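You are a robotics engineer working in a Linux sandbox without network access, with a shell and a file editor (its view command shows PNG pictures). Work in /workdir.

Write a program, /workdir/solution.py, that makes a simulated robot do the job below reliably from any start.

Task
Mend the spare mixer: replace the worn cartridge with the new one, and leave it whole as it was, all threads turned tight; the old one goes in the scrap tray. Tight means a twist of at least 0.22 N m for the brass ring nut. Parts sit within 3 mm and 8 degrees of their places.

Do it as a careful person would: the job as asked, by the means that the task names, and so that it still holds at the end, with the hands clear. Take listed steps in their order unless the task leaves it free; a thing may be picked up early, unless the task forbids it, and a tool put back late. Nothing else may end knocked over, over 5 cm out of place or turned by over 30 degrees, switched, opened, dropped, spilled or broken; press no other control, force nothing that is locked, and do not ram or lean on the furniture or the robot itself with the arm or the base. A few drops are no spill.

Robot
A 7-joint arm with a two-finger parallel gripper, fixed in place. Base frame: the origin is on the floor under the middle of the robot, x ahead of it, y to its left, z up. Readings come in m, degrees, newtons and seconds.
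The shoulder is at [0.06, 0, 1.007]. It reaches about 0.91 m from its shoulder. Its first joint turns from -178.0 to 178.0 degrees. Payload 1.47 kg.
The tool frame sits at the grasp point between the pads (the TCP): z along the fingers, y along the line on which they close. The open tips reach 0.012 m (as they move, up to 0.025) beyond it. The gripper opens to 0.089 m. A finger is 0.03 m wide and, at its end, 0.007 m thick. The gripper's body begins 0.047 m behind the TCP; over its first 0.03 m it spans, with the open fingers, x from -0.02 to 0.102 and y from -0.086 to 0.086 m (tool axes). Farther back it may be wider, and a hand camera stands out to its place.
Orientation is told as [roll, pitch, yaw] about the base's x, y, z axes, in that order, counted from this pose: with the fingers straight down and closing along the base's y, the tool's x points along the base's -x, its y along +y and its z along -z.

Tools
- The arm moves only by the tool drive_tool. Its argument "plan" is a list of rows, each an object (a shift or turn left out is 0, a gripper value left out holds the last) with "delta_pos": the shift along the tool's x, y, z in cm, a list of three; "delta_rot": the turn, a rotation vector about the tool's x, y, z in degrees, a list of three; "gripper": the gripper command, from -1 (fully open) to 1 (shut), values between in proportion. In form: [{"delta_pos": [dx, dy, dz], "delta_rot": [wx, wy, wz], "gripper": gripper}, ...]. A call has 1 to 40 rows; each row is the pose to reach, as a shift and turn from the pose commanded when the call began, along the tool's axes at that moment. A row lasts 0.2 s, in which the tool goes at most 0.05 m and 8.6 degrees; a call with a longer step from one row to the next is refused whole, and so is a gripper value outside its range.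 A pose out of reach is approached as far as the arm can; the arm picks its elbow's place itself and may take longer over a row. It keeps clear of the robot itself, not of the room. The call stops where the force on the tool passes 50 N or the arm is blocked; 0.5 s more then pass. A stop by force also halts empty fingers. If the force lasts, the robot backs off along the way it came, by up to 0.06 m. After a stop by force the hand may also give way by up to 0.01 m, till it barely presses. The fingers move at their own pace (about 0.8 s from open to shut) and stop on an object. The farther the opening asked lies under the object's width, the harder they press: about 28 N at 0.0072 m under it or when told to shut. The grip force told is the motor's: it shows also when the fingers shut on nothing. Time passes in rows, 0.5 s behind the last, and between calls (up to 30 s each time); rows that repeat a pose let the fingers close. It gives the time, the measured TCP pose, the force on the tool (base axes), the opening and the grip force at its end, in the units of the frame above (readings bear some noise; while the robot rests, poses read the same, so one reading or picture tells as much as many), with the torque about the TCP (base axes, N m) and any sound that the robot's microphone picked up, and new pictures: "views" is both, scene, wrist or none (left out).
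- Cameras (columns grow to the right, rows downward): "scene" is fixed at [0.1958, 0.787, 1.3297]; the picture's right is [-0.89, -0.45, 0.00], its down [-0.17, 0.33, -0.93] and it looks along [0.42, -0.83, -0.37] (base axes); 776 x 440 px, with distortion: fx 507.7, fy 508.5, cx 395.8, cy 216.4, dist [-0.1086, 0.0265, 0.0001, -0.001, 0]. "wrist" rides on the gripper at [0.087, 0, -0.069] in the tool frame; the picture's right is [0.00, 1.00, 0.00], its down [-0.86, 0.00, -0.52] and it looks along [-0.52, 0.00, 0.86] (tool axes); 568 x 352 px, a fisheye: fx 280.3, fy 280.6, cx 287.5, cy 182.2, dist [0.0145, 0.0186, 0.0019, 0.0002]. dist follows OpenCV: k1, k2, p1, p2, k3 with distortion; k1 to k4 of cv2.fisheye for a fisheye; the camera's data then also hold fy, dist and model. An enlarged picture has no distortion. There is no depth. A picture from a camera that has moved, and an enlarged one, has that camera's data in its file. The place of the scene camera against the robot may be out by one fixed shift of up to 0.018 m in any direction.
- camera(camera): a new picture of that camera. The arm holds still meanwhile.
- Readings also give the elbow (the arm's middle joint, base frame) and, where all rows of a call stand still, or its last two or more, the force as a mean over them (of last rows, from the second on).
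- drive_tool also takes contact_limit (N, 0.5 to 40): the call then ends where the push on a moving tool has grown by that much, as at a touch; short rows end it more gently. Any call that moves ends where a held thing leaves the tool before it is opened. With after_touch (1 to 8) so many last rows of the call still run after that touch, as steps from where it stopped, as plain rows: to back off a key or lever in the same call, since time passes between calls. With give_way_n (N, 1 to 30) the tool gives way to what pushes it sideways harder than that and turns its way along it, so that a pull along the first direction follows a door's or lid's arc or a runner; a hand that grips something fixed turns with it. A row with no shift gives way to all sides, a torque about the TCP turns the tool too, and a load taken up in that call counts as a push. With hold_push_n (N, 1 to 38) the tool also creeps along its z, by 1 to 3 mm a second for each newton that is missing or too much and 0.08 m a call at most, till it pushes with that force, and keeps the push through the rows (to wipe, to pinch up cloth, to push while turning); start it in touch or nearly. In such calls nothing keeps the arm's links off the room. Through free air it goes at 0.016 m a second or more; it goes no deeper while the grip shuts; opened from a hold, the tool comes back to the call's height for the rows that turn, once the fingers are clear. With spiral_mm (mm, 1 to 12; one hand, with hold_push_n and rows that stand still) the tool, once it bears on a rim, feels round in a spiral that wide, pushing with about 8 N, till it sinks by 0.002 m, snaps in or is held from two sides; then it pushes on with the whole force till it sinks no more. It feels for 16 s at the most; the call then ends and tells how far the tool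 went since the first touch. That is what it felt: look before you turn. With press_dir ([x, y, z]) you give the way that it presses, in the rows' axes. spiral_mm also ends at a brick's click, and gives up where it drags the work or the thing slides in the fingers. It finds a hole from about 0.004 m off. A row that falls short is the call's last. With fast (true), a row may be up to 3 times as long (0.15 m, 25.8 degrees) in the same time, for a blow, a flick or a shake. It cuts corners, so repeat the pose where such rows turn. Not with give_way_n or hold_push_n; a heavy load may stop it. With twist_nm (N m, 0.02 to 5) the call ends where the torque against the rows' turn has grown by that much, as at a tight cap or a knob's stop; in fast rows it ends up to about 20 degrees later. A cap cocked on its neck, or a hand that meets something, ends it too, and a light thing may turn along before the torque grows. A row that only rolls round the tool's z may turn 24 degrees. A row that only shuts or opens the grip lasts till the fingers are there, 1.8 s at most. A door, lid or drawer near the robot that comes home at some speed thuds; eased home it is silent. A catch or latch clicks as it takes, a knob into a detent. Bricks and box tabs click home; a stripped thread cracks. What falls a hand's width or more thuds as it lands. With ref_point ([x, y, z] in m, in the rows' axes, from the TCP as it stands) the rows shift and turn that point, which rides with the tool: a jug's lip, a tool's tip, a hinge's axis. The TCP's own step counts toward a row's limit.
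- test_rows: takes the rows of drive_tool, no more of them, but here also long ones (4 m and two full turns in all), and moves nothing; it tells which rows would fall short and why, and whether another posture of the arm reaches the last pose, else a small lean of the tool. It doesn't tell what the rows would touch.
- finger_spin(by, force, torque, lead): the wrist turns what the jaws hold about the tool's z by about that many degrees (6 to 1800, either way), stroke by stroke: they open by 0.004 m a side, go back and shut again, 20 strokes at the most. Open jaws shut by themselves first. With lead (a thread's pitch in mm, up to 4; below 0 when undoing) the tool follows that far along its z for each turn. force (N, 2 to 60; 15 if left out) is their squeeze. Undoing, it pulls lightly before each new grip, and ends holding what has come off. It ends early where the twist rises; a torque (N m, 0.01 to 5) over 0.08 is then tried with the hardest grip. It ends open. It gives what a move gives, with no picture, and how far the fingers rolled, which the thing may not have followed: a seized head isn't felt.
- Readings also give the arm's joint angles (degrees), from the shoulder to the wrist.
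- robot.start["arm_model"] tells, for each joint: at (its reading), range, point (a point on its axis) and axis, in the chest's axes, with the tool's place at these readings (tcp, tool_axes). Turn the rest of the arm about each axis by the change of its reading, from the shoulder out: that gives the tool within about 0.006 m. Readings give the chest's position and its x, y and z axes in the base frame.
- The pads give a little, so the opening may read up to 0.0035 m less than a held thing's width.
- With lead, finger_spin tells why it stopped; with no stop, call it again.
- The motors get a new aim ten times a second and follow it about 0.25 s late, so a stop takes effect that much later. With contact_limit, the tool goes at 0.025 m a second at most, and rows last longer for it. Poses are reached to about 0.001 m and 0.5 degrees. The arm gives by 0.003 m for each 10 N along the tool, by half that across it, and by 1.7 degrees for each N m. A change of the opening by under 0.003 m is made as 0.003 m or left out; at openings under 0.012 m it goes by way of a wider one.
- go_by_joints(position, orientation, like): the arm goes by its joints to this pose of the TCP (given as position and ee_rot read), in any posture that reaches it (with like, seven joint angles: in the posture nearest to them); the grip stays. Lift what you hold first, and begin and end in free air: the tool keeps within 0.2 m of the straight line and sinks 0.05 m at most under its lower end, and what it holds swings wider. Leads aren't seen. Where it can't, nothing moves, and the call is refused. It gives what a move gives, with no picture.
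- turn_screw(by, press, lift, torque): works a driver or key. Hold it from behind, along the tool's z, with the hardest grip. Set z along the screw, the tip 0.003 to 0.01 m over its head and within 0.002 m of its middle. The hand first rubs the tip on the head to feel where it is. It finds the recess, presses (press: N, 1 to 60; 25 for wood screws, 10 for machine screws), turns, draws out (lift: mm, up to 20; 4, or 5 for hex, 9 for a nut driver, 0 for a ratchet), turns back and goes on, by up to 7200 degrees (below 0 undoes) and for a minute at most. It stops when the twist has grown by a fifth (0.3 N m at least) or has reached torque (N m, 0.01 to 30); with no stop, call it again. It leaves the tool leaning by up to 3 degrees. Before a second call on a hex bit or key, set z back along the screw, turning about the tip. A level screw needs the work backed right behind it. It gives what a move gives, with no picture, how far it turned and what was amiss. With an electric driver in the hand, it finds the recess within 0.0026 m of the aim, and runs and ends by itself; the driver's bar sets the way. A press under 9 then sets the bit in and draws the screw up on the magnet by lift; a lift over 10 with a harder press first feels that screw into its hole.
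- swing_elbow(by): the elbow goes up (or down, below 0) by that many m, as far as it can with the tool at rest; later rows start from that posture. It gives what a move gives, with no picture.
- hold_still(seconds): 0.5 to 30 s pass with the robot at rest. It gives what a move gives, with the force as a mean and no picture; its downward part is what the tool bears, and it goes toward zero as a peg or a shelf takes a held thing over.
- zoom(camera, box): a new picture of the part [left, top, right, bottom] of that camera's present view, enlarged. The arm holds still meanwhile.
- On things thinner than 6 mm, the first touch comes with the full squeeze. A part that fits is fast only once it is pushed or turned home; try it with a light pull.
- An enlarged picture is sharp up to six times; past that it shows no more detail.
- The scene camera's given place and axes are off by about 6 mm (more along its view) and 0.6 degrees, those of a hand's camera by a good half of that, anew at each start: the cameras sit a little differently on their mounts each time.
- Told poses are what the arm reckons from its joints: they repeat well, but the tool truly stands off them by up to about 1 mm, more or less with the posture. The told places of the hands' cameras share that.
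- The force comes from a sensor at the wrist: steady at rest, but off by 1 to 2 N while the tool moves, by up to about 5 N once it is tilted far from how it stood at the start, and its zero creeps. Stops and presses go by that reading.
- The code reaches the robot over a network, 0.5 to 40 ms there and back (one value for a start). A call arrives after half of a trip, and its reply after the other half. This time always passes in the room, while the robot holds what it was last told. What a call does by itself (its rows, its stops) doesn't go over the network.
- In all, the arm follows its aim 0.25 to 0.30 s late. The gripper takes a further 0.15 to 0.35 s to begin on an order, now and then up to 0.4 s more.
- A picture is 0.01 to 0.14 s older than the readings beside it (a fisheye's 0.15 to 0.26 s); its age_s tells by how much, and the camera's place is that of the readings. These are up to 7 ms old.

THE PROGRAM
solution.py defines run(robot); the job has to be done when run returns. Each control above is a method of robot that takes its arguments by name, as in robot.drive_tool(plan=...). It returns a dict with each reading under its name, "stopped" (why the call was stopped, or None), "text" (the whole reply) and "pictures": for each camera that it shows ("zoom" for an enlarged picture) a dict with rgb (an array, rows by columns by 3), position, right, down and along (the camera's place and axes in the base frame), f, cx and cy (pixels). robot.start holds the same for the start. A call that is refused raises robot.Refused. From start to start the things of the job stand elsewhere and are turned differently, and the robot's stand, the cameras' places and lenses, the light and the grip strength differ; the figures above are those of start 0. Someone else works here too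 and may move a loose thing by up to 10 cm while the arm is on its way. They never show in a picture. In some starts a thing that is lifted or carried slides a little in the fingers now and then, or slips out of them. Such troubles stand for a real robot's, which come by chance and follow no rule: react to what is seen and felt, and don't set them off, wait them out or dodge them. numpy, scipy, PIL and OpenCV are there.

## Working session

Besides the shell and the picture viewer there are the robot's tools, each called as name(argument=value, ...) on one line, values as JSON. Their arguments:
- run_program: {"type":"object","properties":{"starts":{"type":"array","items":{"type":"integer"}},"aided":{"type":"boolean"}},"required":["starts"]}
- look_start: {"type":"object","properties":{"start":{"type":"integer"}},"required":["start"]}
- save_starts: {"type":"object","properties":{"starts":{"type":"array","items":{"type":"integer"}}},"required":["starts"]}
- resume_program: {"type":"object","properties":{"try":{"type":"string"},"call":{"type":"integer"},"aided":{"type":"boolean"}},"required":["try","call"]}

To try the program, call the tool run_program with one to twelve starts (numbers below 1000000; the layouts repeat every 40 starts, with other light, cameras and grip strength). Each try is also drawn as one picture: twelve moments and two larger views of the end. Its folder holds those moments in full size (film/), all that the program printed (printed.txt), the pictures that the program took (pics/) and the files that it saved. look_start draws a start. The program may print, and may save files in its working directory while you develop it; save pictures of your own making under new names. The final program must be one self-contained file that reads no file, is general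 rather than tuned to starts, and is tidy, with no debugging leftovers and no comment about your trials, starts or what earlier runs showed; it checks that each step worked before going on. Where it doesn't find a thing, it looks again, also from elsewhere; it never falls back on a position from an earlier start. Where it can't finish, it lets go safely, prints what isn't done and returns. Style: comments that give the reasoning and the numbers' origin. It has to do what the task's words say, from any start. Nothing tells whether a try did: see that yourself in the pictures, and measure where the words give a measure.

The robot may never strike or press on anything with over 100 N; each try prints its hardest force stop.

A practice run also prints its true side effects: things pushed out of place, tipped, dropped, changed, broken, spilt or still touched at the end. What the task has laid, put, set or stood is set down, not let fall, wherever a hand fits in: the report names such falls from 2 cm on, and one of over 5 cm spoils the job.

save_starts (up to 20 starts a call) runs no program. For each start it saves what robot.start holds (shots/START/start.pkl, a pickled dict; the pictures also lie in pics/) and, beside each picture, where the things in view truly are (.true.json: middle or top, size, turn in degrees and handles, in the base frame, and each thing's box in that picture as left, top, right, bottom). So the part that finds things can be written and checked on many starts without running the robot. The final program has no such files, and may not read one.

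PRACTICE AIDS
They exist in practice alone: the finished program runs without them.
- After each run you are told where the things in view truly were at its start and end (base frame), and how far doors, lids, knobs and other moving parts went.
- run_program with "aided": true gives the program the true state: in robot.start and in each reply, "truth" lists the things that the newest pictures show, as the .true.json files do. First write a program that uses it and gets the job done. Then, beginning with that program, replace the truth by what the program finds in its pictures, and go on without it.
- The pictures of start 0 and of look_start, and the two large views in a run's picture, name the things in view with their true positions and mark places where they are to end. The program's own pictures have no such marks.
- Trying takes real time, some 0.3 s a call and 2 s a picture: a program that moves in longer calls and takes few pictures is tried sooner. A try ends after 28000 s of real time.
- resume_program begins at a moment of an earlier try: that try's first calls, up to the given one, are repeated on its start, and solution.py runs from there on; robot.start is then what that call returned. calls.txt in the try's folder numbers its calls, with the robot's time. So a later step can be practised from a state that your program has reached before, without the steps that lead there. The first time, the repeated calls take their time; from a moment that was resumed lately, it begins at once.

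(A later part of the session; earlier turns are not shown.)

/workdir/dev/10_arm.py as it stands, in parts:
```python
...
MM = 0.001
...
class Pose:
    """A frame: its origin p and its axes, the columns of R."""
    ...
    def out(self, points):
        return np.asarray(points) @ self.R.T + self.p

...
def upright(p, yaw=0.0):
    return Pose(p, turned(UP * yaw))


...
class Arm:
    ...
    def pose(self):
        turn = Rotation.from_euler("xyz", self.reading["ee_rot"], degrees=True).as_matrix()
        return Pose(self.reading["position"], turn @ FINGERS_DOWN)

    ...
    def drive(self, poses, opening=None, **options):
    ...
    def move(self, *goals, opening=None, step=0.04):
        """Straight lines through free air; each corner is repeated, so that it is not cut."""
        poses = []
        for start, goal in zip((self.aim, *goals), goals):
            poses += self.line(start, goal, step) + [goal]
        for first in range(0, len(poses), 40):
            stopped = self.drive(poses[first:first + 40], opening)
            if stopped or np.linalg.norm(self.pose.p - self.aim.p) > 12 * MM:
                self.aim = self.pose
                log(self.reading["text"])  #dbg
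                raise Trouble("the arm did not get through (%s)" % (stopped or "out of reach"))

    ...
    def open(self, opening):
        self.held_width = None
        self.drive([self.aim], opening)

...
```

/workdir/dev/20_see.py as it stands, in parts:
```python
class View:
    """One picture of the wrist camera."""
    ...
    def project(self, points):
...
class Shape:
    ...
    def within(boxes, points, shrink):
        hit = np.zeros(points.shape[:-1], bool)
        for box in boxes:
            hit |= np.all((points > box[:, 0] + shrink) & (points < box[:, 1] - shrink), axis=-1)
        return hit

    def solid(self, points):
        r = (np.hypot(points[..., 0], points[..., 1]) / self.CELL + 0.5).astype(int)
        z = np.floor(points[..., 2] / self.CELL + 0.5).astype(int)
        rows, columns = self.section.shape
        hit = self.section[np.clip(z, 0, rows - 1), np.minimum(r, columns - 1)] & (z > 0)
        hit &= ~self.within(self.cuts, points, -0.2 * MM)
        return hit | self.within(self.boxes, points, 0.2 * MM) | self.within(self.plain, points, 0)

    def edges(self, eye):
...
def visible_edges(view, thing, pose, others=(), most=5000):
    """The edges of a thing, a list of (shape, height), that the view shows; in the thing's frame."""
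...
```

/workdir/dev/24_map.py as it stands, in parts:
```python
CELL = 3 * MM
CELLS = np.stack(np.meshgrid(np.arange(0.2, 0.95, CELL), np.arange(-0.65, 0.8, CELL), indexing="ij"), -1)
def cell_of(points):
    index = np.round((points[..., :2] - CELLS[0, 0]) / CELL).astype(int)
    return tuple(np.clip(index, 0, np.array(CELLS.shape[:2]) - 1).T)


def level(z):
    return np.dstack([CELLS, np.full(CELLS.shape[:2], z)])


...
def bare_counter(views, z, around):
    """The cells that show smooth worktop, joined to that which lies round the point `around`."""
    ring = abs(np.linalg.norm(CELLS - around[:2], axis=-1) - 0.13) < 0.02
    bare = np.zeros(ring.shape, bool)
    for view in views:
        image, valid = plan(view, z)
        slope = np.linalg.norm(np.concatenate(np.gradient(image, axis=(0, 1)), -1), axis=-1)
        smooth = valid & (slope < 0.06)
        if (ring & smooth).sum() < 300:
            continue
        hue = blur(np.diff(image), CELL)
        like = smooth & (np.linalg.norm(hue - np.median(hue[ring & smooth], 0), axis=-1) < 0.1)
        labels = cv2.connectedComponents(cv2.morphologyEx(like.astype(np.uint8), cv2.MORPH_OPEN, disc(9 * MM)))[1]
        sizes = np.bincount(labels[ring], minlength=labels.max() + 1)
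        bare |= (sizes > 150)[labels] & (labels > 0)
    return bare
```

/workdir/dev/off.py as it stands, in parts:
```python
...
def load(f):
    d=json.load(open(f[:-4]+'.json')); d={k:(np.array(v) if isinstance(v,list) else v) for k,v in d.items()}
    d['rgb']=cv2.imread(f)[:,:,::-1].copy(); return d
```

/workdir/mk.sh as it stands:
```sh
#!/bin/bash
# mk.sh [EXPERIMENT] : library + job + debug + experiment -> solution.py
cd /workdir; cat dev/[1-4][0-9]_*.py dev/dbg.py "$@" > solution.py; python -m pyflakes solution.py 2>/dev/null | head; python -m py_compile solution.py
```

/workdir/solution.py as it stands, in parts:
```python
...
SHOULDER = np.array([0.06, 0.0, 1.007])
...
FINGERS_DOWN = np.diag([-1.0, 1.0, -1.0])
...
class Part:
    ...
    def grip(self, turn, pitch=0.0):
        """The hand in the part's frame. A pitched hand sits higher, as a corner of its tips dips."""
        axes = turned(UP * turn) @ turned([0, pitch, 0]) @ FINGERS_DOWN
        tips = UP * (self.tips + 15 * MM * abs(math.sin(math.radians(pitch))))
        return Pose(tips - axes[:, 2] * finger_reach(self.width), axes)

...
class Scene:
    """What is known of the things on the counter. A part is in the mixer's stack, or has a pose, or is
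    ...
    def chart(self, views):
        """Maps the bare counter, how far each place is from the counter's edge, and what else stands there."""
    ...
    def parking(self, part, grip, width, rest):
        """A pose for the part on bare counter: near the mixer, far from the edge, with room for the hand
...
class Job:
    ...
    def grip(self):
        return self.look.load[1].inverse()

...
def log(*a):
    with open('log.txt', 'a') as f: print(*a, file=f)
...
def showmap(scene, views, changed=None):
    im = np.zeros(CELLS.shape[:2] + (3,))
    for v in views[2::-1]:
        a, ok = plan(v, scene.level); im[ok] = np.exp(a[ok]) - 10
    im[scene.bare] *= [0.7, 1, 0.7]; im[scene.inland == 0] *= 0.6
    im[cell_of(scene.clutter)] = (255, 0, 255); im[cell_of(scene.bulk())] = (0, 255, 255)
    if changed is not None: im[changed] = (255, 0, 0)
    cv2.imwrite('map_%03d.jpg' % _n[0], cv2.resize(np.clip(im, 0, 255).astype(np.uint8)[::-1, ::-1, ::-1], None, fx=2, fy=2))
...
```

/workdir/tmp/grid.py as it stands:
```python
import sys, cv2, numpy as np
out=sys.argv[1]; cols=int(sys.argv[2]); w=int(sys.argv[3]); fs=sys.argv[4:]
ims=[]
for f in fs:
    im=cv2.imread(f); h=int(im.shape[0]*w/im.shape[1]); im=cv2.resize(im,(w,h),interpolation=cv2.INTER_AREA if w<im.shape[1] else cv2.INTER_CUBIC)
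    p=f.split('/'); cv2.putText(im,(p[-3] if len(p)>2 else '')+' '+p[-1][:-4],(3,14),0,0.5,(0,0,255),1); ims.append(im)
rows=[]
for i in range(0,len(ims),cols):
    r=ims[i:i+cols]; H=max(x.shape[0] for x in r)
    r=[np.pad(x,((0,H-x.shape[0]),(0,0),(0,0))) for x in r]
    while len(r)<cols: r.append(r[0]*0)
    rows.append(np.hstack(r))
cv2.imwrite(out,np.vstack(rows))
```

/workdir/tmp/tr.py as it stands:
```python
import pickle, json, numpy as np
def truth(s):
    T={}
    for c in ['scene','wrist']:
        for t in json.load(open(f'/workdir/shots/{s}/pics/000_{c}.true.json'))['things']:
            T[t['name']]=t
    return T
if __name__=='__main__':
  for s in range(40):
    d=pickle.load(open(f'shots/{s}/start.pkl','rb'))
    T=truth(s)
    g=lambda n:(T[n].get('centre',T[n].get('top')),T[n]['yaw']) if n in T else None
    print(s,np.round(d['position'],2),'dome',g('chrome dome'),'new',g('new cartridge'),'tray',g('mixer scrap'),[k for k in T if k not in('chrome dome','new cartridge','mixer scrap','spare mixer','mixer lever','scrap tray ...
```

run_program(starts=[100,101,83,84,86,87])

```text
start 100: the program ran to its end; ended at 1593 s after 841 calls; force stops 0; side effects: none; picture: runs/038_start100/film.png
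truly, at the start (base frame, m): spare mixer middle [0.688, -0.166, 0.928], turned -74.0 degrees; new cartridge middle [0.707, 0.006, 0.897], turned -51.0 degrees; chrome dome middle [0.673, -0.114, 0.994], turned -74.0 degrees; mixer lever middle [0.682, -0.146, 1.032], turned -74.0 degrees; mixer scrap top [0.553, 0.149, 0.869], turned 105.0 degrees
truly, at the end (base frame, m): spare mixer middle [0.688, -0.166, 0.928], turned -74.0 degrees; chrome dome middle [0.673, -0.114, 0.994], turned -76.0 degrees; mixer lever middle [0.682, -0.146, 1.032], turned -74.0 degrees; worn cartridge middle [0.552, 0.148, 0.901], turned -79.0 degrees; mixer scrap top [0.553, 0.149, 0.869], turned 105.0 degrees; scrap tray middle [0.553, 0.149, 0.876], turned 105.0 degrees
truly, parts that move: kettle switch turns from 0 (shut) to 14 (open) degrees: 0 at the start, 0 to 0 on the way, 0 at the end; kitchen scale tare button slides from 0 (shut) to 2 (open) mm: -0 at the start, -0 to -0 on the way, -0 at the end; kettle lid turns from 0 (shut) to 82 (open) degrees: -0 at the start, -0 to -0 on the way, -0 at the end; store cupboard door turns from 0 (shut) to 100 (open) degrees: 0 at the start, 0 to 0 on the way, 0 at the end
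checking the work: the worn cartridge is not to be seen
finding the worn cartridge: the worn cartridge is not to be seen
finding the worn cartridge: the worn cartridge is not to be seen
finding the worn cartridge: the worn cartridge is not to be seen
finding the worn cartridge: the worn cartridge is not to be seen
finding the worn cartridge: the worn cartridge is not to be seen
finding the worn cartridge: the worn cartridge is not to be seen
not done, stuck at finding the worn cartridge

start 101: the program ran to its end; ended at 1873 s after 965 calls; force stops 0; side effects: none; picture: runs/038_start101/film.png
truly, at the start (base frame, m): spare mixer middle [0.624, -0.029, 0.928], turned -112.0 degrees; new cartridge middle [0.737, 0.175, 0.897], turned 157.0 degrees; chrome dome middle [0.644, 0.021, 0.994], turned -112.0 degrees; mixer lever middle [0.632, -0.01, 1.032], turned -112.0 degrees; mixer scrap top [0.646, 0.257, 0.869], turned -179.0 degrees
truly, at the end (base frame, m): spare mixer middle [0.624, -0.029, 0.928], turned -112.0 degrees; new cartridge middle [0.737, 0.175, 0.897], turned 157.0 degrees; brass ring nut middle [0.6, -0.333, 0.88], turned -115.0 degrees; chrome dome middle [0.684, -0.186, 0.889], turned -60.0 degrees; mixer lever middle [0.592, -0.212, 0.878], turned 150.0 degrees; worn cartridge middle [0.643, 0.022, 1.002], turned -112.0 degrees; mixer scrap top [0.646, 0.257, 0.869], turned -179.0 degrees
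truly, parts that move: kettle switch turns from 0 (shut) to 14 (open) degrees: 0 at the start, 0 to 0 on the way, 0 at the end; dishwasher program dial turns from 0 (shut) to 240 (open) degrees: 0 at the start, 0 to 0 on the way, 0 at the end; kitchen scale tare button slides from 0 (shut) to 2 (open) mm: -0 at the start, -0 to -0 on the way, -0 at the end; dishwasher door turns from 0 (shut) to 88 (open) degrees: -0 at the start, -0 to -0 on the way, -0 at the end
taking off the ring nut: it left the fingers
not done, stuck at standing up the ring nut

start 83: the program ran to its end; ended at 1415 s after 769 calls; force stops 0; side effects: none; picture: runs/038_start83/film.png
truly, at the start (base frame, m): spare mixer middle [0.57, -0.161, 0.928], turned -122.0 degrees; new cartridge middle [0.499, 0.023, 0.897], turned 68.0 degrees; chrome dome middle [0.599, -0.115, 0.994], turned -122.0 degrees; mixer lever middle [0.581, -0.143, 1.032], turned -122.0 degrees; mixer scrap top [0.456, 0.141, 0.869], turned 168.0 degrees; scrap tray middle [0.456, 0.141, 0.876], turned 168.0 degrees
truly, at the end (base frame, m): spare mixer middle [0.57, -0.161, 0.928], turned -122.0 degrees; chrome dome middle [0.599, -0.115, 0.994], turned -138.0 degrees; mixer lever middle [0.581, -0.144, 1.032], turned -122.0 degrees; worn cartridge middle [0.455, 0.141, 0.901], turned -80.0 degrees; mixer scrap top [0.456, 0.141, 0.869], turned 168.0 degrees; scrap tray middle [0.456, 0.141, 0.876], turned 168.0 degrees; milk pan lid middle [0.77, 0.176, 0.957], turned -90.0 degrees; milk pan middle [0.77, 0.11, 0.904], turned -90.0 degrees
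truly, parts that move: kettle switch turns from 0 (shut) to 14 (open) degrees: 0 at the start, 0 to 0 on the way, 0 at the end; kettle lid turns from 0 (shut) to 82 (open) degrees: -0 at the start, -0 to -0 on the way, -0 at the end; kitchen scale tare button slides from 0 (shut) to 2 (open) mm: -0 at the start, -0 to -0 on the way, -0 at the end
checking the work: the worn cartridge is not to be seen
finding the worn cartridge: the worn cartridge is not to be seen
finding the worn cartridge: the worn cartridge is not to be seen
finding the worn cartridge: the worn cartridge is not to be seen
finding the worn cartridge: the arm did not get through (out of reach)
finding the worn cartridge: the arm did not get through (out of reach)
finding the worn cartridge: the worn cartridge is not to be seen
not done, stuck at finding the worn cartridge

start 84: the program ran to its end; ended at 1706 s after 911 calls; force stops 0; side effects: none; picture: runs/038_start84/film.png
truly, at the start (base frame, m): spare mixer middle [0.65, -0.16, 0.928], turned -82.0 degrees; new cartridge middle [0.558, 0.136, 0.897], turned -158.0 degrees; chrome dome middle [0.642, -0.106, 0.994], turned -82.0 degrees; mixer lever middle [0.647, -0.14, 1.032], turned -82.0 degrees; mixer scrap top [0.64, 0.15, 0.869], turned -90.0 degrees
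truly, at the end (base frame, m): spare mixer middle [0.65, -0.16, 0.928], turned -82.0 degrees; chrome dome middle [0.643, -0.106, 0.994], turned -175.0 degrees; mixer lever middle [0.647, -0.139, 1.032], turned -82.0 degrees; worn cartridge middle [0.639, 0.15, 0.901], turned -80.0 degrees; mixer scrap top [0.64, 0.15, 0.869], turned -90.0 degrees; scrap tray middle [0.64, 0.15, 0.876], turned -90.0 degrees; milk pan lid middle [0.82, 0.177, 0.957], turned -90.0 degrees
truly, parts that move: kettle switch turns from 0 (shut) to 14 (open) degrees: 0 at the start, 0 to 0 on the way, 0 at the end; kettle lid turns from 0 (shut) to 82 (open) degrees: -0 at the start, -0 to -0 on the way, -0 at the end; kitchen scale tare button slides from 0 (shut) to 2 (open) mm: -0 at the start, -0 to -0 on the way, -0 at the end; store cupboard door turns from 0 (shut) to 100 (open) degrees: 0 at the start, 0 to 0 on the way, 0 at the end
putting on the dome: the fingers met something on their way round the dome
putting on the dome: the dome does not stand where it did
fastening the dome: the arm did not get through (stopped in row 2: the held thing left the tool; the commanded pose is now the measured one)
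checking the work: the worn cartridge is not to be seen
finding the worn cartridge: the worn cartridge is not to be seen
finding the worn cartridge: the worn cartridge is not to be seen
finding the worn cartridge: the worn cartridge is not to be seen
finding the worn cartridge: the worn cartridge is not to be seen
finding the worn cartridge: the worn cartridge is not to be seen
finding the worn cartridge: the worn cartridge is not to be seen
not done, stuck at finding the worn cartridge

start 86: the program ran to its end; ended at 1746 s after 920 calls; force stops 0; side effects: none; picture: runs/038_start86/film.png
truly, at the start (base frame, m): spare mixer middle [0.533, -0.094, 0.928], turned -110.0 degrees; new cartridge middle [0.425, 0.118, 0.897], turned 162.0 degrees; chrome dome middle [0.551, -0.043, 0.994], turned -110.0 degrees; mixer lever middle [0.54, -0.074, 1.032], turned -110.0 degrees; mixer scrap top [0.48, 0.245, 0.869], turned 38.0 degrees; scrap tray middle [0.48, 0.245, 0.876], turned 38.0 degrees
truly, at the end (base frame, m): spare mixer middle [0.533, -0.094, 0.928], turned -110.0 degrees; chrome dome middle [0.551, -0.043, 0.994], turned -130.0 degrees; mixer lever middle [0.54, -0.074, 1.032], turned -110.0 degrees; worn cartridge middle [0.477, 0.245, 0.901], turned -60.0 degrees; mixer scrap top [0.48, 0.245, 0.869], turned 38.0 degrees; scrap tray middle [0.48, 0.245, 0.876], turned 38.0 degrees; milk pan lid middle [0.72, 0.276, 0.957], turned -90.0 degrees; milk pan middle [0.72, 0.21, 0.904], turned -90.0 degrees
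truly, parts that move: kettle switch turns from 0 (shut) to 14 (open) degrees: 0 at the start, 0 to 0 on the way, 0 at the end; kitchen scale tare button slides from 0 (shut) to 2 (open) mm: -0 at the start, -0 to -0 on the way, -0 at the end; kettle lid turns from 0 (shut) to 82 (open) degrees: -0 at the start, -0 to -0 on the way, -0 at the end; dishwasher power button slides from 0 (shut) to 2 (open) mm: -0 at the start, -0 to -0 on the way, -0 at the end; dishwasher program dial turns from 0 (shut) to 240 (open) degrees: 0 at the start, 0 to 0 on the way, 0 at the end; dishwasher start button slides from 0 (shut) to 2 (open) mm: -0 at the start, -0 to -0 on the way, -0 at the end
putting on the ring nut: the ring nut does not stand where it did
checking the work: the arm did not get through (out of reach)
finding the worn cartridge: the worn cartridge is not to be seen
finding the worn cartridge: the worn cartridge is not to be seen
finding the worn cartridge: the worn cartridge is not to be seen
finding the worn cartridge: the worn cartridge is not to be seen
finding the worn cartridge: the worn cartridge is not to be seen
finding the worn cartridge: the worn cartridge is not to be seen
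not done, stuck at finding the worn cartridge

start 87: the program ran to its end; ended at 1566 s after 843 calls; force stops 0; side effects: none; picture: runs/038_start87/film.png
truly, at the start (base frame, m): spare mixer middle [0.528, -0.051, 0.928], turned -62.0 degrees; new cartridge middle [0.473, 0.286, 0.897], turned -123.0 degrees; chrome dome middle [0.503, -0.003, 0.994], turned -62.0 degrees; mixer lever middle [0.518, -0.032, 1.032], turned -62.0 degrees; mixer scrap top [0.521, 0.179, 0.869], turned 31.0 degrees
truly, at the end (base frame, m): spare mixer middle [0.528, -0.051, 0.928], turned -62.0 degrees; chrome dome middle [0.503, -0.003, 0.994], turned -63.0 degrees; mixer lever middle [0.518, -0.032, 1.032], turned -62.0 degrees; worn cartridge middle [0.519, 0.177, 0.901], turned -60.0 degrees; mixer scrap top [0.521, 0.179, 0.869], turned 31.0 degrees; scrap tray middle [0.521, 0.179, 0.876], turned 31.0 degrees; milk pan lid middle [0.77, 0.277, 0.957], turned -90.0 degrees; milk pan middle [0.77, 0.21, 0.904], turned -90.0 degrees; water bottle cap middle [0.78, -0.14, 1.075], turned -90.0 degrees
truly, parts that move: kettle switch turns from 0 (shut) to 14 (open) degrees: 0 at the start, 0 to 0 on the way, 0 at the end
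putting on the ring nut: the ring nut does not stand where it did
checking the work: the worn cartridge is not to be seen
finding the worn cartridge: the worn cartridge is not to be seen
finding the worn cartridge: the worn cartridge is not to be seen
finding the worn cartridge: the arm did not get through (out of reach)
finding the worn cartridge: the worn cartridge is not to be seen
finding the worn cartridge: the arm did not get through (out of reach)
finding the worn cartridge: the worn cartridge is not to be seen
not done, stuck at finding the worn cartridge
```

```bash
cd /workdir/runs && f(){ grep -v "^    match\|settle" $1/log.txt | cut -c1-230; }; f 038_start100 | sed -n '1,200p' | awk '/checking the work/{c++} c<1 || n++<16' | tail -75; echo ======101; f 038_start101 | awk '/TROUBLE/{c++} c' | head -24
```

```text
   stroke 250 t 169.8 [672.9, -114.3, 1012.1] F [0.0, 0.5, 0.0] M [-0.05, 0.02, 0.0] o 0.0455 27.7   J [-49, 54, 79, 63, -53, 97, -101]
   lifted t 174.1 [672.8, -114.5, 1031.7] F [-0.1, 0.5, -0.6] M [-0.07, -0.02, 0.0] o 0.0455 27.7   J [-46, 53, 78, 59, -52, 100, -102]
   set down ring nut, off by 0.1 t 183.8 [578.3, 21.7, 894.3] F [-0.1, 0.2, 0.4] M [-0.09, -0.02, 0.0] o 0.0452 26.4 stopped in row 7:   J [-58, 32, 70, 111, -34, 62, 27]
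STEP taking off the worn cartridge 186.5
see mixer [672.8, -114.4, 866.4] yaw -74.5 tilt 0.0 0.66
   grip worn cartridge t 201.2 [672.7, -114.2, 1041.6] F [-0.2, 0.3, -0.1] M [-0.05, -0.02, 0.0] o 0.0093 28.2   J [-43, 46, 64, 59, -40, 95, -8]
   lifted t 204.2 [672.8, -114.1, 1053.4] F [-0.1, 0.7, -0.6] M [-0.11, 0.0, 0.0] o 0.0093 28.0   J [-41, 46, 63, 56, -40, 97, -9]
see tray [554.0, 148.2, 866.4] yaw 15.0 tilt 0.0 0.67
   set down worn cartridge, off by -0.1 t 214.0 [553.5, 149.0, 940.5] F [-0.3, 0.4, 0.8] M [-0.08, -0.03, 0.01] o 0.0093 28.0 stopped in row 7:   J [-48, 29, 76, 108, -31, 68, 29]
STEP putting on the new cartridge 216.6
see new cartridge [708.1, 7.2, 866.4] yaw 33.5 tilt 0.0 0.53
  rib [0.46, 0.01, 0.0, -0.02] [708.1, 7.2, 866.4] yaw -54.0 tilt 0.0
   grip new cartridge t 231.1 [708.2, 7.1, 935.7] F [-0.4, 0.5, 0.1] M [-0.08, -0.05, 0.01] o 0.0093 27.6   J [-32, 52, 60, 66, -44, 84, -16]
   lifted t 234.2 [708.3, 7.3, 948.2] F [-0.4, 0.4, -0.5] M [-0.07, -0.05, 0.0] o 0.0093 27.5   J [-31, 52, 60, 64, -43, 85, -16]
see mixer [673.0, -114.2, 866.4] yaw -74.5 tilt 0.0 0.68
see held new cartridge [-0.   0.1  0.2] [ 0.   0.4 -0. ] 0.65
   lowered to 0.1 t 248.7 [673.5, -114.6, 1041.0] F [-0.3, 0.3, 0.5] M [-0.05, -0.02, 0.01] o 0.0093 28.3 stopped in row 10:  J [-40, 45, 60, 56, -38, 96, -10]
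STEP fastening the new cartridge 251.1
see mixer [673.1, -114.2, 866.4] yaw -74.6 tilt 0.0 0.61
home new cartridge -1.1
STEP putting on the ring nut 267.4
see ring nut [577.7, 21.6, 866.4] yaw 60.0 tilt 0.0 0.7
   grip ring nut t 280.1 [578.5, 21.9, 894.7] F [-0.5, 0.5, 0.1] M [-0.08, -0.04, 0.01] o 0.0452 27.4   J [-54, 27, 63, 111, -28, 59, 22]
   lifted t 283.1 [578.2, 21.9, 906.2] F [-0.4, 0.5, -0.8] M [-0.08, -0.04, 0.01] o 0.0452 27.1   J [-55, 26, 64, 110, -27, 60, 21]
see mixer [673.0, -114.5, 866.4] yaw -74.6 tilt 0.0 0.66
see held ring nut [-0.1 -0.  -0.4] [-0.  -0.1  0. ] 0.74
   lowered to 4.9 t 298.3 [673.5, -114.3, 1012.2] F [0.1, 0.5, 0.1] M [-0.01, -0.02, 0.01] o 0.0452 27.8 stopped in row 21:  J [-42, 41, 54, 66, -33, 87, 20]
STEP fastening the ring nut 300.8
see mixer [672.9, -114.5, 866.4] yaw -74.5 tilt 0.0 0.51
   grip ring nut t 320.2 [673.1, -114.5, 1012.0] F [-0.4, 0.4, 0.1] M [-0.08, -0.04, 0.02] o 0.0455 27.4   J [-46, 48, 69, 64, -44, 93, -104]
   stroke -250 t 325.0 [673.2, -113.9, 1011.1] F [0.2, 2.2, -0.1] M [-0.1, -0.06, -0.02] o 0.0455 27.3   J [-30, 34, 31, 67, -17, 83, 134]
   stroke -250 t 336.0 [673.4, -113.6, 1010.1] F [0.3, 2.4, -0.1] M [-0.13, -0.02, 0.04] o 0.0455 27.7   J [-30, 34, 30, 67, -16, 83, 133]
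   stroke -250 t 347.0 [673.1, -114.2, 1009.0] F [-5.1, 3.8, 0.7] M [-0.39, -0.35, 0.04] o 0.0452 27.5   J [-30, 34, 30, 67, -16, 83, 134]
   stroke -250 t 358.7 [673.1, -113.7, 1007.9] F [3.3, 1.1, 0.0] M [-0.08, 0.04, -0.02] o 0.0452 27.6   J [-29, 34, 28, 67, -15, 82, 133]
   stroke -87 t 367.9 [673.5, -113.8, 1007.6] F [1.7, 1.7, 0.1] M [-0.42, -0.38, 0.02] o 0.0452 26.5 stopped in row 9:   J [-41, 41, 53, 66, -32, 87, -23]
twists [0.16, 0.24, 0.24, 0.44, 0.56, 0.63]
home ring nut -0.8
STEP putting on the dome 393.2
see dome [598.9, -313.7, 866.4] yaw -120.0 tilt 0.0 0.69
   grip dome t 407.9 [598.9, -313.6, 894.2] F [-0.3, 0.4, -0.2] M [-0.06, -0.05, 0.0] o 0.0539 27.9   J [-58, 40, 38, 82, -25, 67, 44]
   lifted t 410.9 [598.9, -313.8, 905.7] F [-0.5, 0.3, -0.8] M [-0.05, -0.07, 0.0] o 0.0539 28.1   J [-57, 39, 38, 81, -25, 69, 44]
see mixer [672.8, -114.2, 866.4] yaw -74.5 tilt 0.0 0.61
see held dome [-0.1  0.1 -0.6] [-0. -0.  0.] 0.63
   lowered to 1.7 t 431.3 [672.6, -114.2, 1000.3] F [-0.6, 0.4, 0.1] M [-0.1, -0.05, 0.0] o 0.0536 26.8 stopped in row 24:  J [-40, 39, 47, 68, -27, 84, 18]
STEP fastening the dome 433.9
see mixer [672.8, -113.4, 866.4] yaw -74.5 tilt 0.0 0.49
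   press from 0.6 t 448.2 [672.6, -112.9, 1042.2] F [-4.3, 0.0, 24.8] M [-0.17, 0.33, -0.05] o 0.0264 0.1  snap J [-32, 35, 37, 62, -21, 88, 74]
home dome -0.5
STEP putting on the lever 459.7
see lever [663.2, 63.7, 866.4] yaw 90.4 tilt 0.0 0.62
   grip lever t 476.4 [663.2, 63.9, 892.7] F [-1.0, 0.5, -0.5] M [-0.09, -0.07, 0.0] o 0.0415 27.6   J [-19, 34, 33, 88, -20, 64, 107]
   lifted t 479.4 [663.6, 64.5, 905.1] F [-0.4, 0.6, -1.4] M [-0.1, -0.05, -0.01] o 0.0415 27.8   J [-19, 34, 33, 86, -19, 66, 107]
see mixer [672.9, -114.3, 866.4] yaw -74.4 tilt 0.0 0.6
see held lever [-0.4  0.   0. ] [-0.   0.2  0. ] 0.58
   lowered to 1.3 t 497.8 [672.9, -113.6, 1048.0] F [-0.5, 0.6, -0.3] M [-0.04, 0.01, -0.01] o 0.0415 28.3 stopped in row 8:   J [-41, 45, 62, 57, -39, 96, -99]
STEP fastening the lever 500.4
see mixer [672.7, -113.7, 866.4] yaw -73.7 tilt 0.0 0.51
   press from 0.8 t 515.7 [672.0, -114.1, 1070.0] F [-5.6, -0.2, 26.3] M [-0.1, 0.26, 0.03] o 0.0125 1.3  snap J [-30, 37, 37, 54, -21, 94, 73]
home lever -0.3
STEP checking the work 526.2
see mixer [672.7, -114.1, 866.4] yaw -74.9 tilt 0.0 0.57
see tray [553.4, 148.7, 866.4] yaw 14.8 tilt 0.0 0.75
recognise worn cartridge [554. 149. 870.] False None 0.0
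changed []
recognise worn cartridge [630. -89. 894.] False [644.2, -85.7, 958.9] yaw -96.2 tilt 177.9 0.19
recognise worn cartridge [697. -71. 894.] False [673.7, -76.2, 959.1] yaw -123.5 tilt 172.4 0.13
recognise worn cartridge [ 645. -147.  894.] False None 0.0
recognise worn cartridge [ 713. -129.  894.] False None 0.0
recognise worn cartridge [ 661. -205.  894.] False [677.9, -215.8, 960.0] yaw 178.2 tilt 179.1 0.25
recognise worn cartridge [ 729. -187.  894.] False [712.0, -218.4, 910.6] yaw -5.3 tilt 88.8 0.26
recognise worn cartridge [554. 149. 870.] False None 0.0
recognise worn cartridge [554. 149. 870.] True None 0.0
recognise worn cartridge [630. -89. 894.] True [621.1, -137.5, 939.5] yaw 119.6 tilt 111.2 0.18
recognise worn cartridge [697. -71. 894.] True None 0.0
recognise worn cartridge [ 645. -147.  894.] True None 0.0
======101
   TROUBLE it left the fingers t 180.2 [597.6, -334.0, 1019.6] F [0.5, -0.2, 0.5] M [0.04, 0.05, 0.0] o 0.0112 2.2 stopped in row 24: thud J [-26, 34, -10, 63, 5, 83, -23]
STEP finding the ring nut 183.4
  crossing 0.25
recognise ring nut [ 598. -334.  866.] False [618.0, -364.3, 896.0] yaw -0.1 tilt 175.7 0.09
changed [[608.0, -401.0], [902.0, -164.0], [614.0, -461.0], [485.0, -80.0]]
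recognise ring nut [ 608. -401.  866.] False [607.0, -405.1, 895.3] yaw -4.0 tilt 180.0 0.65
second look [606.9, -405.3, 894.7] yaw -4.0 tilt 179.9 0.66
STEP standing up the ring nut 247.9
shift ring nut 138 0.008 w 0.046 hand [606.8, -405.3, 891.2] yaw 0.0 tilt 179.9 to tilt 180 hand tilt 180
   grip ring nut t 258.4 [606.0, -405.6, 891.5] F [0.6, -0.7, -0.1] M [0.1, 0.08, 0.01] o 0.0455 28.1   J [-34, 49, -5, 57, 4, 74, -38]
   lifted t 261.5 [606.2, -405.2, 902.9] F [0.5, -0.6, -0.9] M [0.09, 0.07, 0.0] o 0.0455 28.1   J [-34, 49, -5, 56, 4, 76, -38]
   set down ring nut, off by -0.7 t 269.6 [597.8, -335.8, 891.8] F [0.5, -0.6, 0.2] M [0.12, 0.08, 0.01] o 0.0455 27.7 stopped in row 7:   J [-27, 36, -6, 79, 4, 65, -38]
STEP finding the ring nut 272.3
  crossing 0.25
recognise ring nut [ 599. -336.  866.] False [599.1, -335.5, 895.7] yaw -5.5 tilt 179.8 0.69
  crossing 0.25
  crossing 0.25
second look [598.9, -335.4, 895.3] yaw -5.6 tilt 179.9 0.7
STEP standing up the ring nut 296.9
shift ring nut 161 0.008 w 0.046 hand [599.0, -335.4, 894.3] yaw -0.0 tilt 180.0 to tilt 180 hand tilt 180
  crossing 0.25
   grip ring nut t 311.1 [598.4, -335.1, 894.6] F [0.7, -0.6, -0.3] M [0.08, 0.08, 0.01] o 0.0455 27.2   J [-28, 36, -5, 78, 3, 66, -34]
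   lifted t 314.2 [598.2, -335.1, 905.8] F [0.6, -0.8, -0.7] M [0.13, 0.08, 0.01] o 0.0455 27.3   J [-28, 36, -5, 78, 3, 67, -34]
   set down ring nut, off by -0.3 t 319.7 [598.8, -334.4, 894.7] F [0.8, -0.7, 0.3] M [0.1, 0.09, 0.01] o 0.0455 27.7 stopped in row 7:   J [-29, 36, -4, 78, 2, 66, -39]
```

```bash
cd /workdir/runs && f(){ grep -v "^    match\|settle" $1/log.txt | cut -c1-200; }; f 038_start84 | grep -A16 "STEP putting on the dome" | head -34; f 038_start84 | grep "set down dome"; echo ====; for s in 86 87; do f 038_start$s | grep "set down ring"; f 038_start$s | grep -m1 -A12 "STEP putting on the ring"; done; grep -h -B3 -A6 "out of reach" 038_start86/log.txt | cut -c1-400 | head -30; python ../tmp/grid.py ../tmp/g.jpg 3 500 038_start101/map_011.jpg $(ls 038_start101/map_*.jpg | sed -n 2p) 038_start100/map_011.jpg
```

```text
STEP putting on the dome 402.8
see dome [599.5, 42.4, 865.0] yaw -150.0 tilt 0.0 0.74
   TROUBLE the fingers met something on their way round the dome t 413.8 [600.4, 42.1, 929.3] F [-0.6, -0.3, 0.9] M [0.04, -0.04, 0.0] o 0.072 0.5 stopped in row 4:   J [10, 16, -6, 103, 2, 61, 73]
STEP putting on the dome 416.5
see dome [583.2, 29.9, 865.0] yaw -150.0 tilt 0.0 0.09
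see dome [583.2, 29.9, 865.0] yaw -150.0 tilt 0.0 0.07
   TROUBLE the dome does not stand where it did t 429.0 [599.3, 42.9, 952.1] F [-0.5, -0.2, -0.1] M [0.02, -0.06, 0.0] o 0.0888 0.0   J [-5, 14, 10, 101, -3, 64, -118]
STEP finding the dome 431.5
recognise dome [599.  42. 865.] False [593.0, 46.3, 913.1] yaw 0.1 tilt 176.7 0.08
changed [[551.0, 37.0], [911.0, -272.0]]
recognise dome [551.  37. 865.] False [542.7, 33.3, 865.0] yaw -1.1 tilt 0.0 0.74
second look [542.5, 33.4, 865.0] yaw 0.1 tilt 0.0 0.74
STEP putting on the dome 502.2
see dome [542.6, 33.4, 865.0] yaw 0.1 tilt 0.0 0.76
   grip dome t 517.3 [542.6, 33.1, 892.1] F [-0.7, -0.3, 0.0] M [0.03, -0.1, 0.0] o 0.0536 28.0   J [-1, 8, 5, 121, -1, 52, -15]
   lifted t 520.4 [542.6, 33.2, 903.6] F [-0.7, -0.3, -0.5] M [0.04, -0.09, 0.0] o 0.0536 27.8   J [-1, 7, 5, 120, -1, 53, -15]
see mixer [642.6, -105.9, 865.0] yaw -81.7 tilt 0.0 0.67
see held dome [-0.7 -0.2  0.1] [-0.  -0.1 -0. ] 0.7
   lowered to 1.5 t 536.7 [642.9, -106.0, 998.7] F [-0.6, -0.2, 0.2] M [0.04, -0.03, 0.0] o 0.0536 27.5 stopped in row 24:  J [-9, 23, -2, 81, 1, 75, -9]
STEP fastening the dome 539.3
see mixer [642.6, -105.4, 865.0] yaw -82.5 tilt 0.0 0.56
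   press from 1.3 t 553.5 [642.4, -105.6, 1039.7] F [-5.5, 1.1, 23.3] M [0.03, 0.26, 0.0] o 0.0352 5.2  snap J [0, 24, -13, 74, 6, 82, 69]
clock: 554.7
position: [0.642, -0.1055, 1.0416]
ee_rot: [0.2, 0.0, 97.8]
force: [-1.1, 0.0, 0.6]
torque: [0.03, -0.07, 0.01]
opening: 0.0253
grasp_force: 0.0
   set down dome, off by 0.1 t 110.1 [599.4, 42.3, 892.2] F [-0.1, -0.1, 0.6] M [0.02, -0.02, 0.0] o 0.0541 27.2 stopped in row 7:   J [11, 18, -7, 107, 2, 55, 74]
====
   set down ring nut, off by -0.1 t 189.4 [579.6, -293.0, 893.9] F [0.0, -0.2, 0.7] M [0.06, 0.07, 0.01] o 0.0456 26.6 stopped in row 7:   J [-14, 29, -19, 92, 10, 61, -46]
STEP putting on the ring nut 279.6
see ring nut [565.9, -311.2, 865.9] yaw 30.0 tilt 0.0 0.08
see ring nut [575.5, -313.9, 865.9] yaw 30.0 tilt 0.0 0.07
   TROUBLE the ring nut does not stand where it did t 292.8 [577.8, -293.2, 935.7] F [0.6, -0.3, -0.1] M [0.05, 0.1, 0.0] o 0.0888 0.1   J [8, 35, -50, 87, 28, 71, 103]
STEP finding the ring nut 295.3
recognise ring nut [ 578. -293.  866.] False [562.2, -303.8, 889.2] yaw -70.7 tilt 92.5 0.13
changed [[572.0, -359.0]]
  crossing 0.25
recognise ring nut [ 572. -359.  866.] False [568.7, -358.7, 866.1] yaw -2.8 tilt 0.3 0.74
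  crossing 0.25
second look [568.6, -358.8, 866.1] yaw -3.3 tilt 0.1 0.77
STEP putting on the ring nut 364.4
  crossing 0.25
   set down ring nut, off by 0.4 t 187.5 [537.2, -356.0, 893.2] F [-0.5, 0.5, 0.7] M [-0.04, 0.0, 0.0] o 0.0455 27.2 stopped in row 7:   J [-11, 32, -32, 92, 19, 62, 45]
   set down ring nut, off by 0.0 t 399.4 [522.8, -356.5, 892.5] F [-1.0, 0.5, 0.7] M [-0.01, 0.0, -0.08] o 0.0459 27.5 stopped in row 7:   J [-35, 16, -14, 124, 100, 45, -132]
STEP putting on the ring nut 278.4
see ring nut [530.3, -375.1, 865.2] yaw -30.0 tilt 0.0 0.03
see ring nut [529.1, -376.0, 865.2] yaw -30.0 tilt 0.0 0.03
   TROUBLE the ring nut does not stand where it did t 291.0 [536.2, -356.3, 935.0] F [0.1, 0.1, 0.0] M [-0.01, 0.01, 0.01] o 0.0888 0.1   J [-6, 31, -40, 87, 20, 69, 108]
STEP finding the ring nut 293.5
recognise ring nut [ 536. -356.  865.] False [534.9, -363.7, 889.0] yaw -105.6 tilt 93.3 0.04
changed [[608.0, -422.0], [812.0, -107.0], [863.0, -398.0], [614.0, -482.0], [824.0, 211.0]]
  crossing 0.25
  crossing 0.28
recognise ring nut [ 608. -422.  865.] False [609.0, -420.4, 864.1] yaw -2.1 tilt 0.3 0.78
  crossing 0.28
second look [609.1, -420.6, 864.3] yaw -2.0 tilt 0.3 0.74
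STEP putting on the ring nut 369.2
grasp_force: 0.0
joint angles: [-13.3, 53.4, -11.6, 23.3, 10.1, 62.7, -20.2]
elbow: [0.3161, -0.071, 1.1411]
out of reach, approached as far as the arm can: row 20 (row 20: the arm is stretched; short by 0.008 m and 2.0 degrees)
joints allow a turn about the tool's z of: [200.0, -160.0]
chest position: [-0.0, 0.0002, 1.007]
chest axes: [[1.0, 0.0, -0.0001], [0.0, 1.0, 0.0], [0.0001, 0.0, 1.0]]
   TROUBLE the arm did not get through (out of reach) t 701.0 [828.7, -222.3, 1159.7] F [1.0, -0.6, 0.2] M [0.07, 0.18, 0.01] o 0.0888 0.0   J [-13, 53, -12, 23, 10, 63, -20]
STEP finding the worn cartridge 703.3
    match [0.67] [0.66]
    match [0.25] [0.21]
    match [0.29] [0.16]
recognise worn cartridge [479. 246. 870.] False None 0.0
changed [[755.0, 175.0]]
```

View /workdir/tmp/g.jpg

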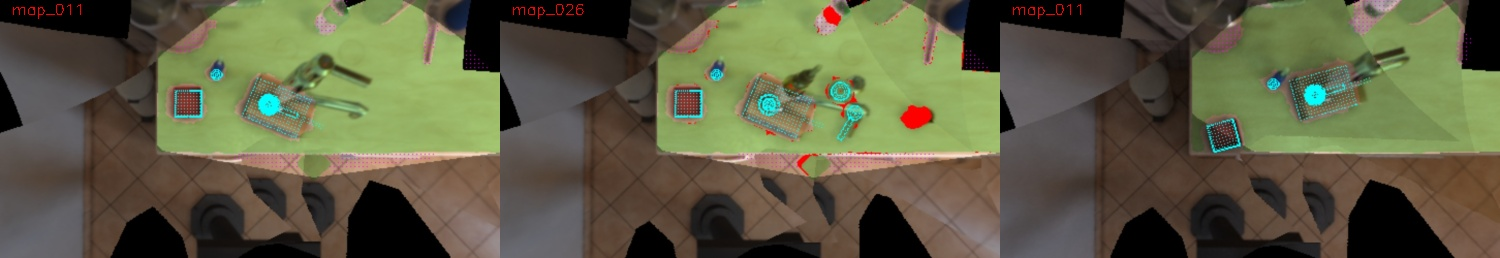

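```bash
cd /workdir && python - <<'EOF'
p='dev/24_map.py'; s=open(p).read()
s=s.replace('''        sizes = np.bincount(labels[ring], minlength=labels.max() + 1)
        bare |= (sizes > 150)[labels] & (labels > 0)
''','''        in_ring, area = (np.bincount(cells.ravel(), minlength=labels.max() + 1) * CELL ** 2 for cells in (labels[ring], labels))
        # A floor tile beyond the edge looks alike, but covers only 0.007 square metres of this level.
        bare |= ((in_ring > 0.001) & (area > 0.025))[labels] & (labels > 0)
''')
open(p,'w').write(s)
p='dev/20_see.py'; s=open(p).read()
s=s.replace('''        hit &= ~self.within(self.cuts, points, -0.2 * MM)
        return hit | self.within(self.boxes, points, 0.2 * MM) | self.within(self.plain, points, 0)
''','''        hit |= self.within(self.boxes, points, 0.2 * MM) | self.within(self.plain, points, 0)
        return hit & ~self.within(self.cuts, points, -0.2 * MM)
''')
open(p,'w').write(s)
p='dev/10_arm.py'; s=open(p).read()
s=s.replace('''            stopped = self.drive(poses[first:first + 40], opening)
''','''            stopped = self.drive(poses[first:first + 40], opening)
            if stopped and "left the tool" in stopped:  # What the tips only pressed on had counted as held.
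                self.aim = self.pose
                return self.move(*goals, opening=opening, step=step)
''')
open(p,'w').write(s)
EOF
./mk.sh; cat > tmp/lib.py <<'EOF'
import sys,glob,pickle,os; sys.path.insert(0,'/workdir'); sys.path.insert(0,'/workdir/tmp')
import solution as S
from solution import *
from tr import truth
import types
S.log=lambda *a: print(*a)
np.set_printoptions(precision=2,suppress=True,linewidth=200)
def view(run,n,eye=None):
    d=pickle.load(open(glob.glob('/workdir/runs/%s'%run)[0]+'/v%03d.pkl'%n,'rb')); d['rgb']=cv2.imdecode(d['png'],1)
    eye=eye or types.SimpleNamespace(mount=Pose(*d['mount']),doubt=d['doubt'])
    return View(d,Pose(*d['hand']),d['opening'],eye)
def logline(run,key):
    return [l for l in open(glob.glob('/workdir/runs/%s'%run)[0]+'/log.txt') if key in l]
import re
def pose_in(line,k=0):
    m=re.findall(r'\[([-\d.]+), ([-\d.]+), ([-\d.]+)\] yaw ([-\d.]+)',line)[k]
    return upright(np.array(m[:3],float)/1000,float(m[3]))
def scene_of(run):
    sc=Scene(); sc.mixer=pose_in(logline(run,'touched')[0]); sc.level=sc.mixer.p[2]
    l=logline(run,'survey')[0]; sc.new.pose=pose_in(l,0); sc.tray=pose_in(l,1)
    vs=[view(run,n) for n in (1,2,3,4,6,8,10)]; sc.chart(vs); return sc,vs
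def draw(view,thing,pose,others=()):
    im=np.clip(view.rgb[:,:,::-1],0,255).astype(np.uint8).copy()
    p,t=visible_edges(view,thing,pose,others)
    for a in view.project(pose.out(p)): cv2.circle(im,tuple(np.round(a*16).astype(int).tolist()),12,(0,255,0),-1,cv2.LINE_AA,4)
    return im
def mont(ims,cols,w=None,f='/workdir/tmp/g.jpg'):
    w=w or ims[0].shape[1]; h=int(ims[0].shape[0]*w/ims[0].shape[1]); ims=[cv2.resize(i,(w,h),interpolation=cv2.INTER_AREA) for i in ims]
    while len(ims)%cols: ims.append(ims[0]*0)
    cv2.imwrite(f,np.vstack([np.hstack(ims[i:i+cols]) for i in range(0,len(ims),cols)]),[1,90])
def mapim(sc,vs):
    os.chdir('/workdir/tmp'); showmap(sc,vs); return cv2.imread('map_000.jpg')
EOF
cat > tmp/t_map.py <<'EOF'
from lib import *
ims=[]
for r in sorted(glob.glob('/workdir/runs/038_*')):
    r=os.path.basename(r); sc,vs=scene_of(r); im=mapim(sc,vs)
    for part in (sc.lever,sc.dome,sc.nut):
        sc.stack.remove(part); g=part.grip(0); part.pose=sc.parking(part,g,part.width,Pose(np.zeros(3))); 
        for q in part.pose.out(part.shape.bulk):
            i,j=cell_of(q); cv2.circle(im,(int(2*(CELLS.shape[1]-1-j)),int(2*(CELLS.shape[0]-1-i))),1,(255,0,0),-1)
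    ims.append(im)
mont(ims,2,800)
EOF
cd tmp && python t_map.py
```

```text
(no output)
```

View /workdir/tmp/g.jpg

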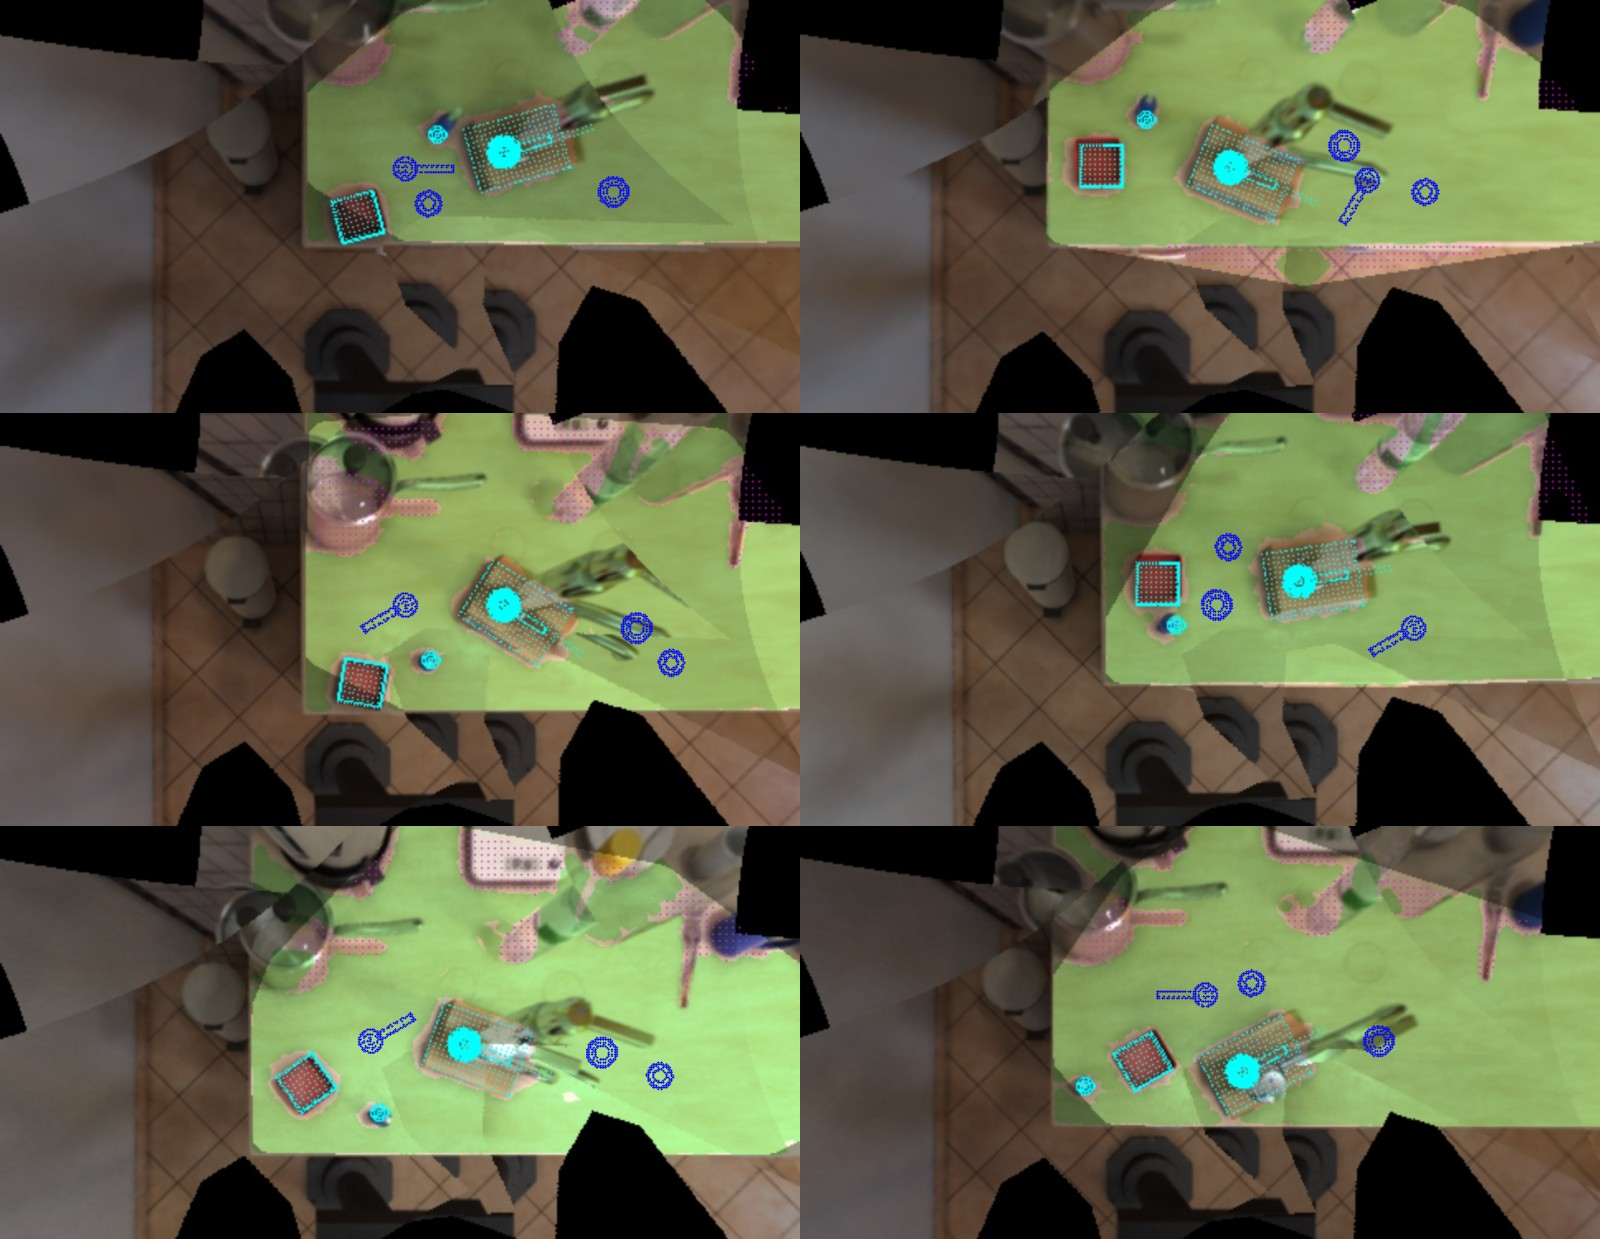

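```bash
cd /workdir/runs && grep -h -B10 "^out of reach" 038_start8[367]/log.txt | grep "position\|ee_rot\|joint an\|^out" | cut -c1-200; python - <<'EOF'
import sys,re,glob; sys.path.insert(0,'/workdir')
from solution import *
for f in glob.glob('/workdir/runs/038_start8[367]/log.txt'):
    t=open(f).read()
    for p,r in re.findall(r'position: (\[.*?\])\nee_rot: (\[.*?\])',t):
        h=Pose(eval(p),Rotation.from_euler('xyz',eval(r),degrees=True).as_matrix()@FINGERS_DOWN)
        print(p,r,round(np.linalg.norm(h.out([0,0,-0.2975])-SHOULDER),4), round(180-h.tilt))
import pickle
d=pickle.load(open('/workdir/shots/0/start.pkl','rb')); print(d['arm_model'])
EOF
```

```text
position: [0.7911, 0.0683, 1.1816]
ee_rot: [-11.4, 27.7, 162.6]
joint angles: [6.1, 47.3, -3.8, 22.5, 3.7, 80.4, 19.2]
out of reach, approached as far as the arm can: row 20 (row 20: the arm is stretched; short by 0.007 m and 3.0 degrees)
position: [0.7901, 0.0677, 1.1817]
ee_rot: [-11.6, 27.6, 162.6]
joint angles: [6.1, 44.9, -3.8, 27.0, 4.0, 78.5, 18.9]
out of reach, approached as far as the arm can: row 20 (row 20: the arm is stretched; short by 0.008 m and 3.0 degrees)
position: [0.8287, -0.2223, 1.1597]
ee_rot: [16.0, 38.3, -172.3]
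joint angles: [-13.3, 53.4, -11.6, 23.3, 10.1, 62.7, -20.2]
out of reach, approached as far as the arm can: row 20 (row 20: the arm is stretched; short by 0.008 m and 2.0 degrees)
position: [0.7884, -0.2977, 1.1435]
ee_rot: [-35.8, 6.0, 75.3]
joint angles: [-24.8, 52.8, 11.5, 24.0, -11.3, 67.4, 82.9]
out of reach, approached as far as the arm can: row 35 (row 35: the arm is stretched; short by 0.007 m and 3.0 degrees)
position: [0.7909, -0.3128, 1.1174]
ee_rot: [35.1, -2.4, -110.5]
joint angles: [-19.0, 56.7, -20.4, 21.5, 19.0, 67.8, -96.9]
out of reach, approached as far as the arm can: row 12 (row 12: the arm is stretched; short by 0.039 m and 5.0 degrees)
[0.7911, 0.0683, 1.1816] [-11.4, 27.7, 162.6] 0.7289 30
[0.7901, 0.0677, 1.1817] [-11.6, 27.6, 162.6] 0.7283 30
[0.7884, -0.2977, 1.1435] [-35.8, 6.0, 75.3] 0.7177 36
[0.7909, -0.3128, 1.1174] [35.1, -2.4, -110.5] 0.7169 35
[0.8287, -0.2223, 1.1597] [16.0, 38.3, -172.3] 0.7129 41
{'at': [51.76, -11.79, -2.05, 76.87, -0.49, 114.91, -130.4], 'range': [[-175.0, 175.0], [-116.0, 118.0], [-175.0, 175.0], [-3.0, 181.0], [-175.0, 175.0], [-95.0, 178.0], [-175.0, 175.0]], 'point': [[0.06, 0.0, 0.0], [0.06, 0.0, 0.0], [0.0229, -0.047, 0.2868], [0.0562, -0.0078, 0.2975], [0.237, 0.2033, 0.5121], [0.237, 0.2033, 0.5121], [0.2863, 0.2611, 0.4151]], 'axis': [[0.0, 0.0, 1.0], [-0.7854, 0.6189, 0.0], [-0.1265, -0.1605, 0.9789], [-0.7633, 0.646, 0.0073], [0.5883, 0.6903, 0.4212], [-0.761, 0.6488, -0.0004], [0.0003, -0.0003, -1.0]], 'slides': [False, False, False, False, False, False, False], 'tcp': [0.2864, 0.2611, 0.2653], 'tool_axes': [[-1.0, 0.0008, -0.0003], [0.0008, 1.0, -0.0003], [0.0003, -0.0003, -1.0]]}
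```

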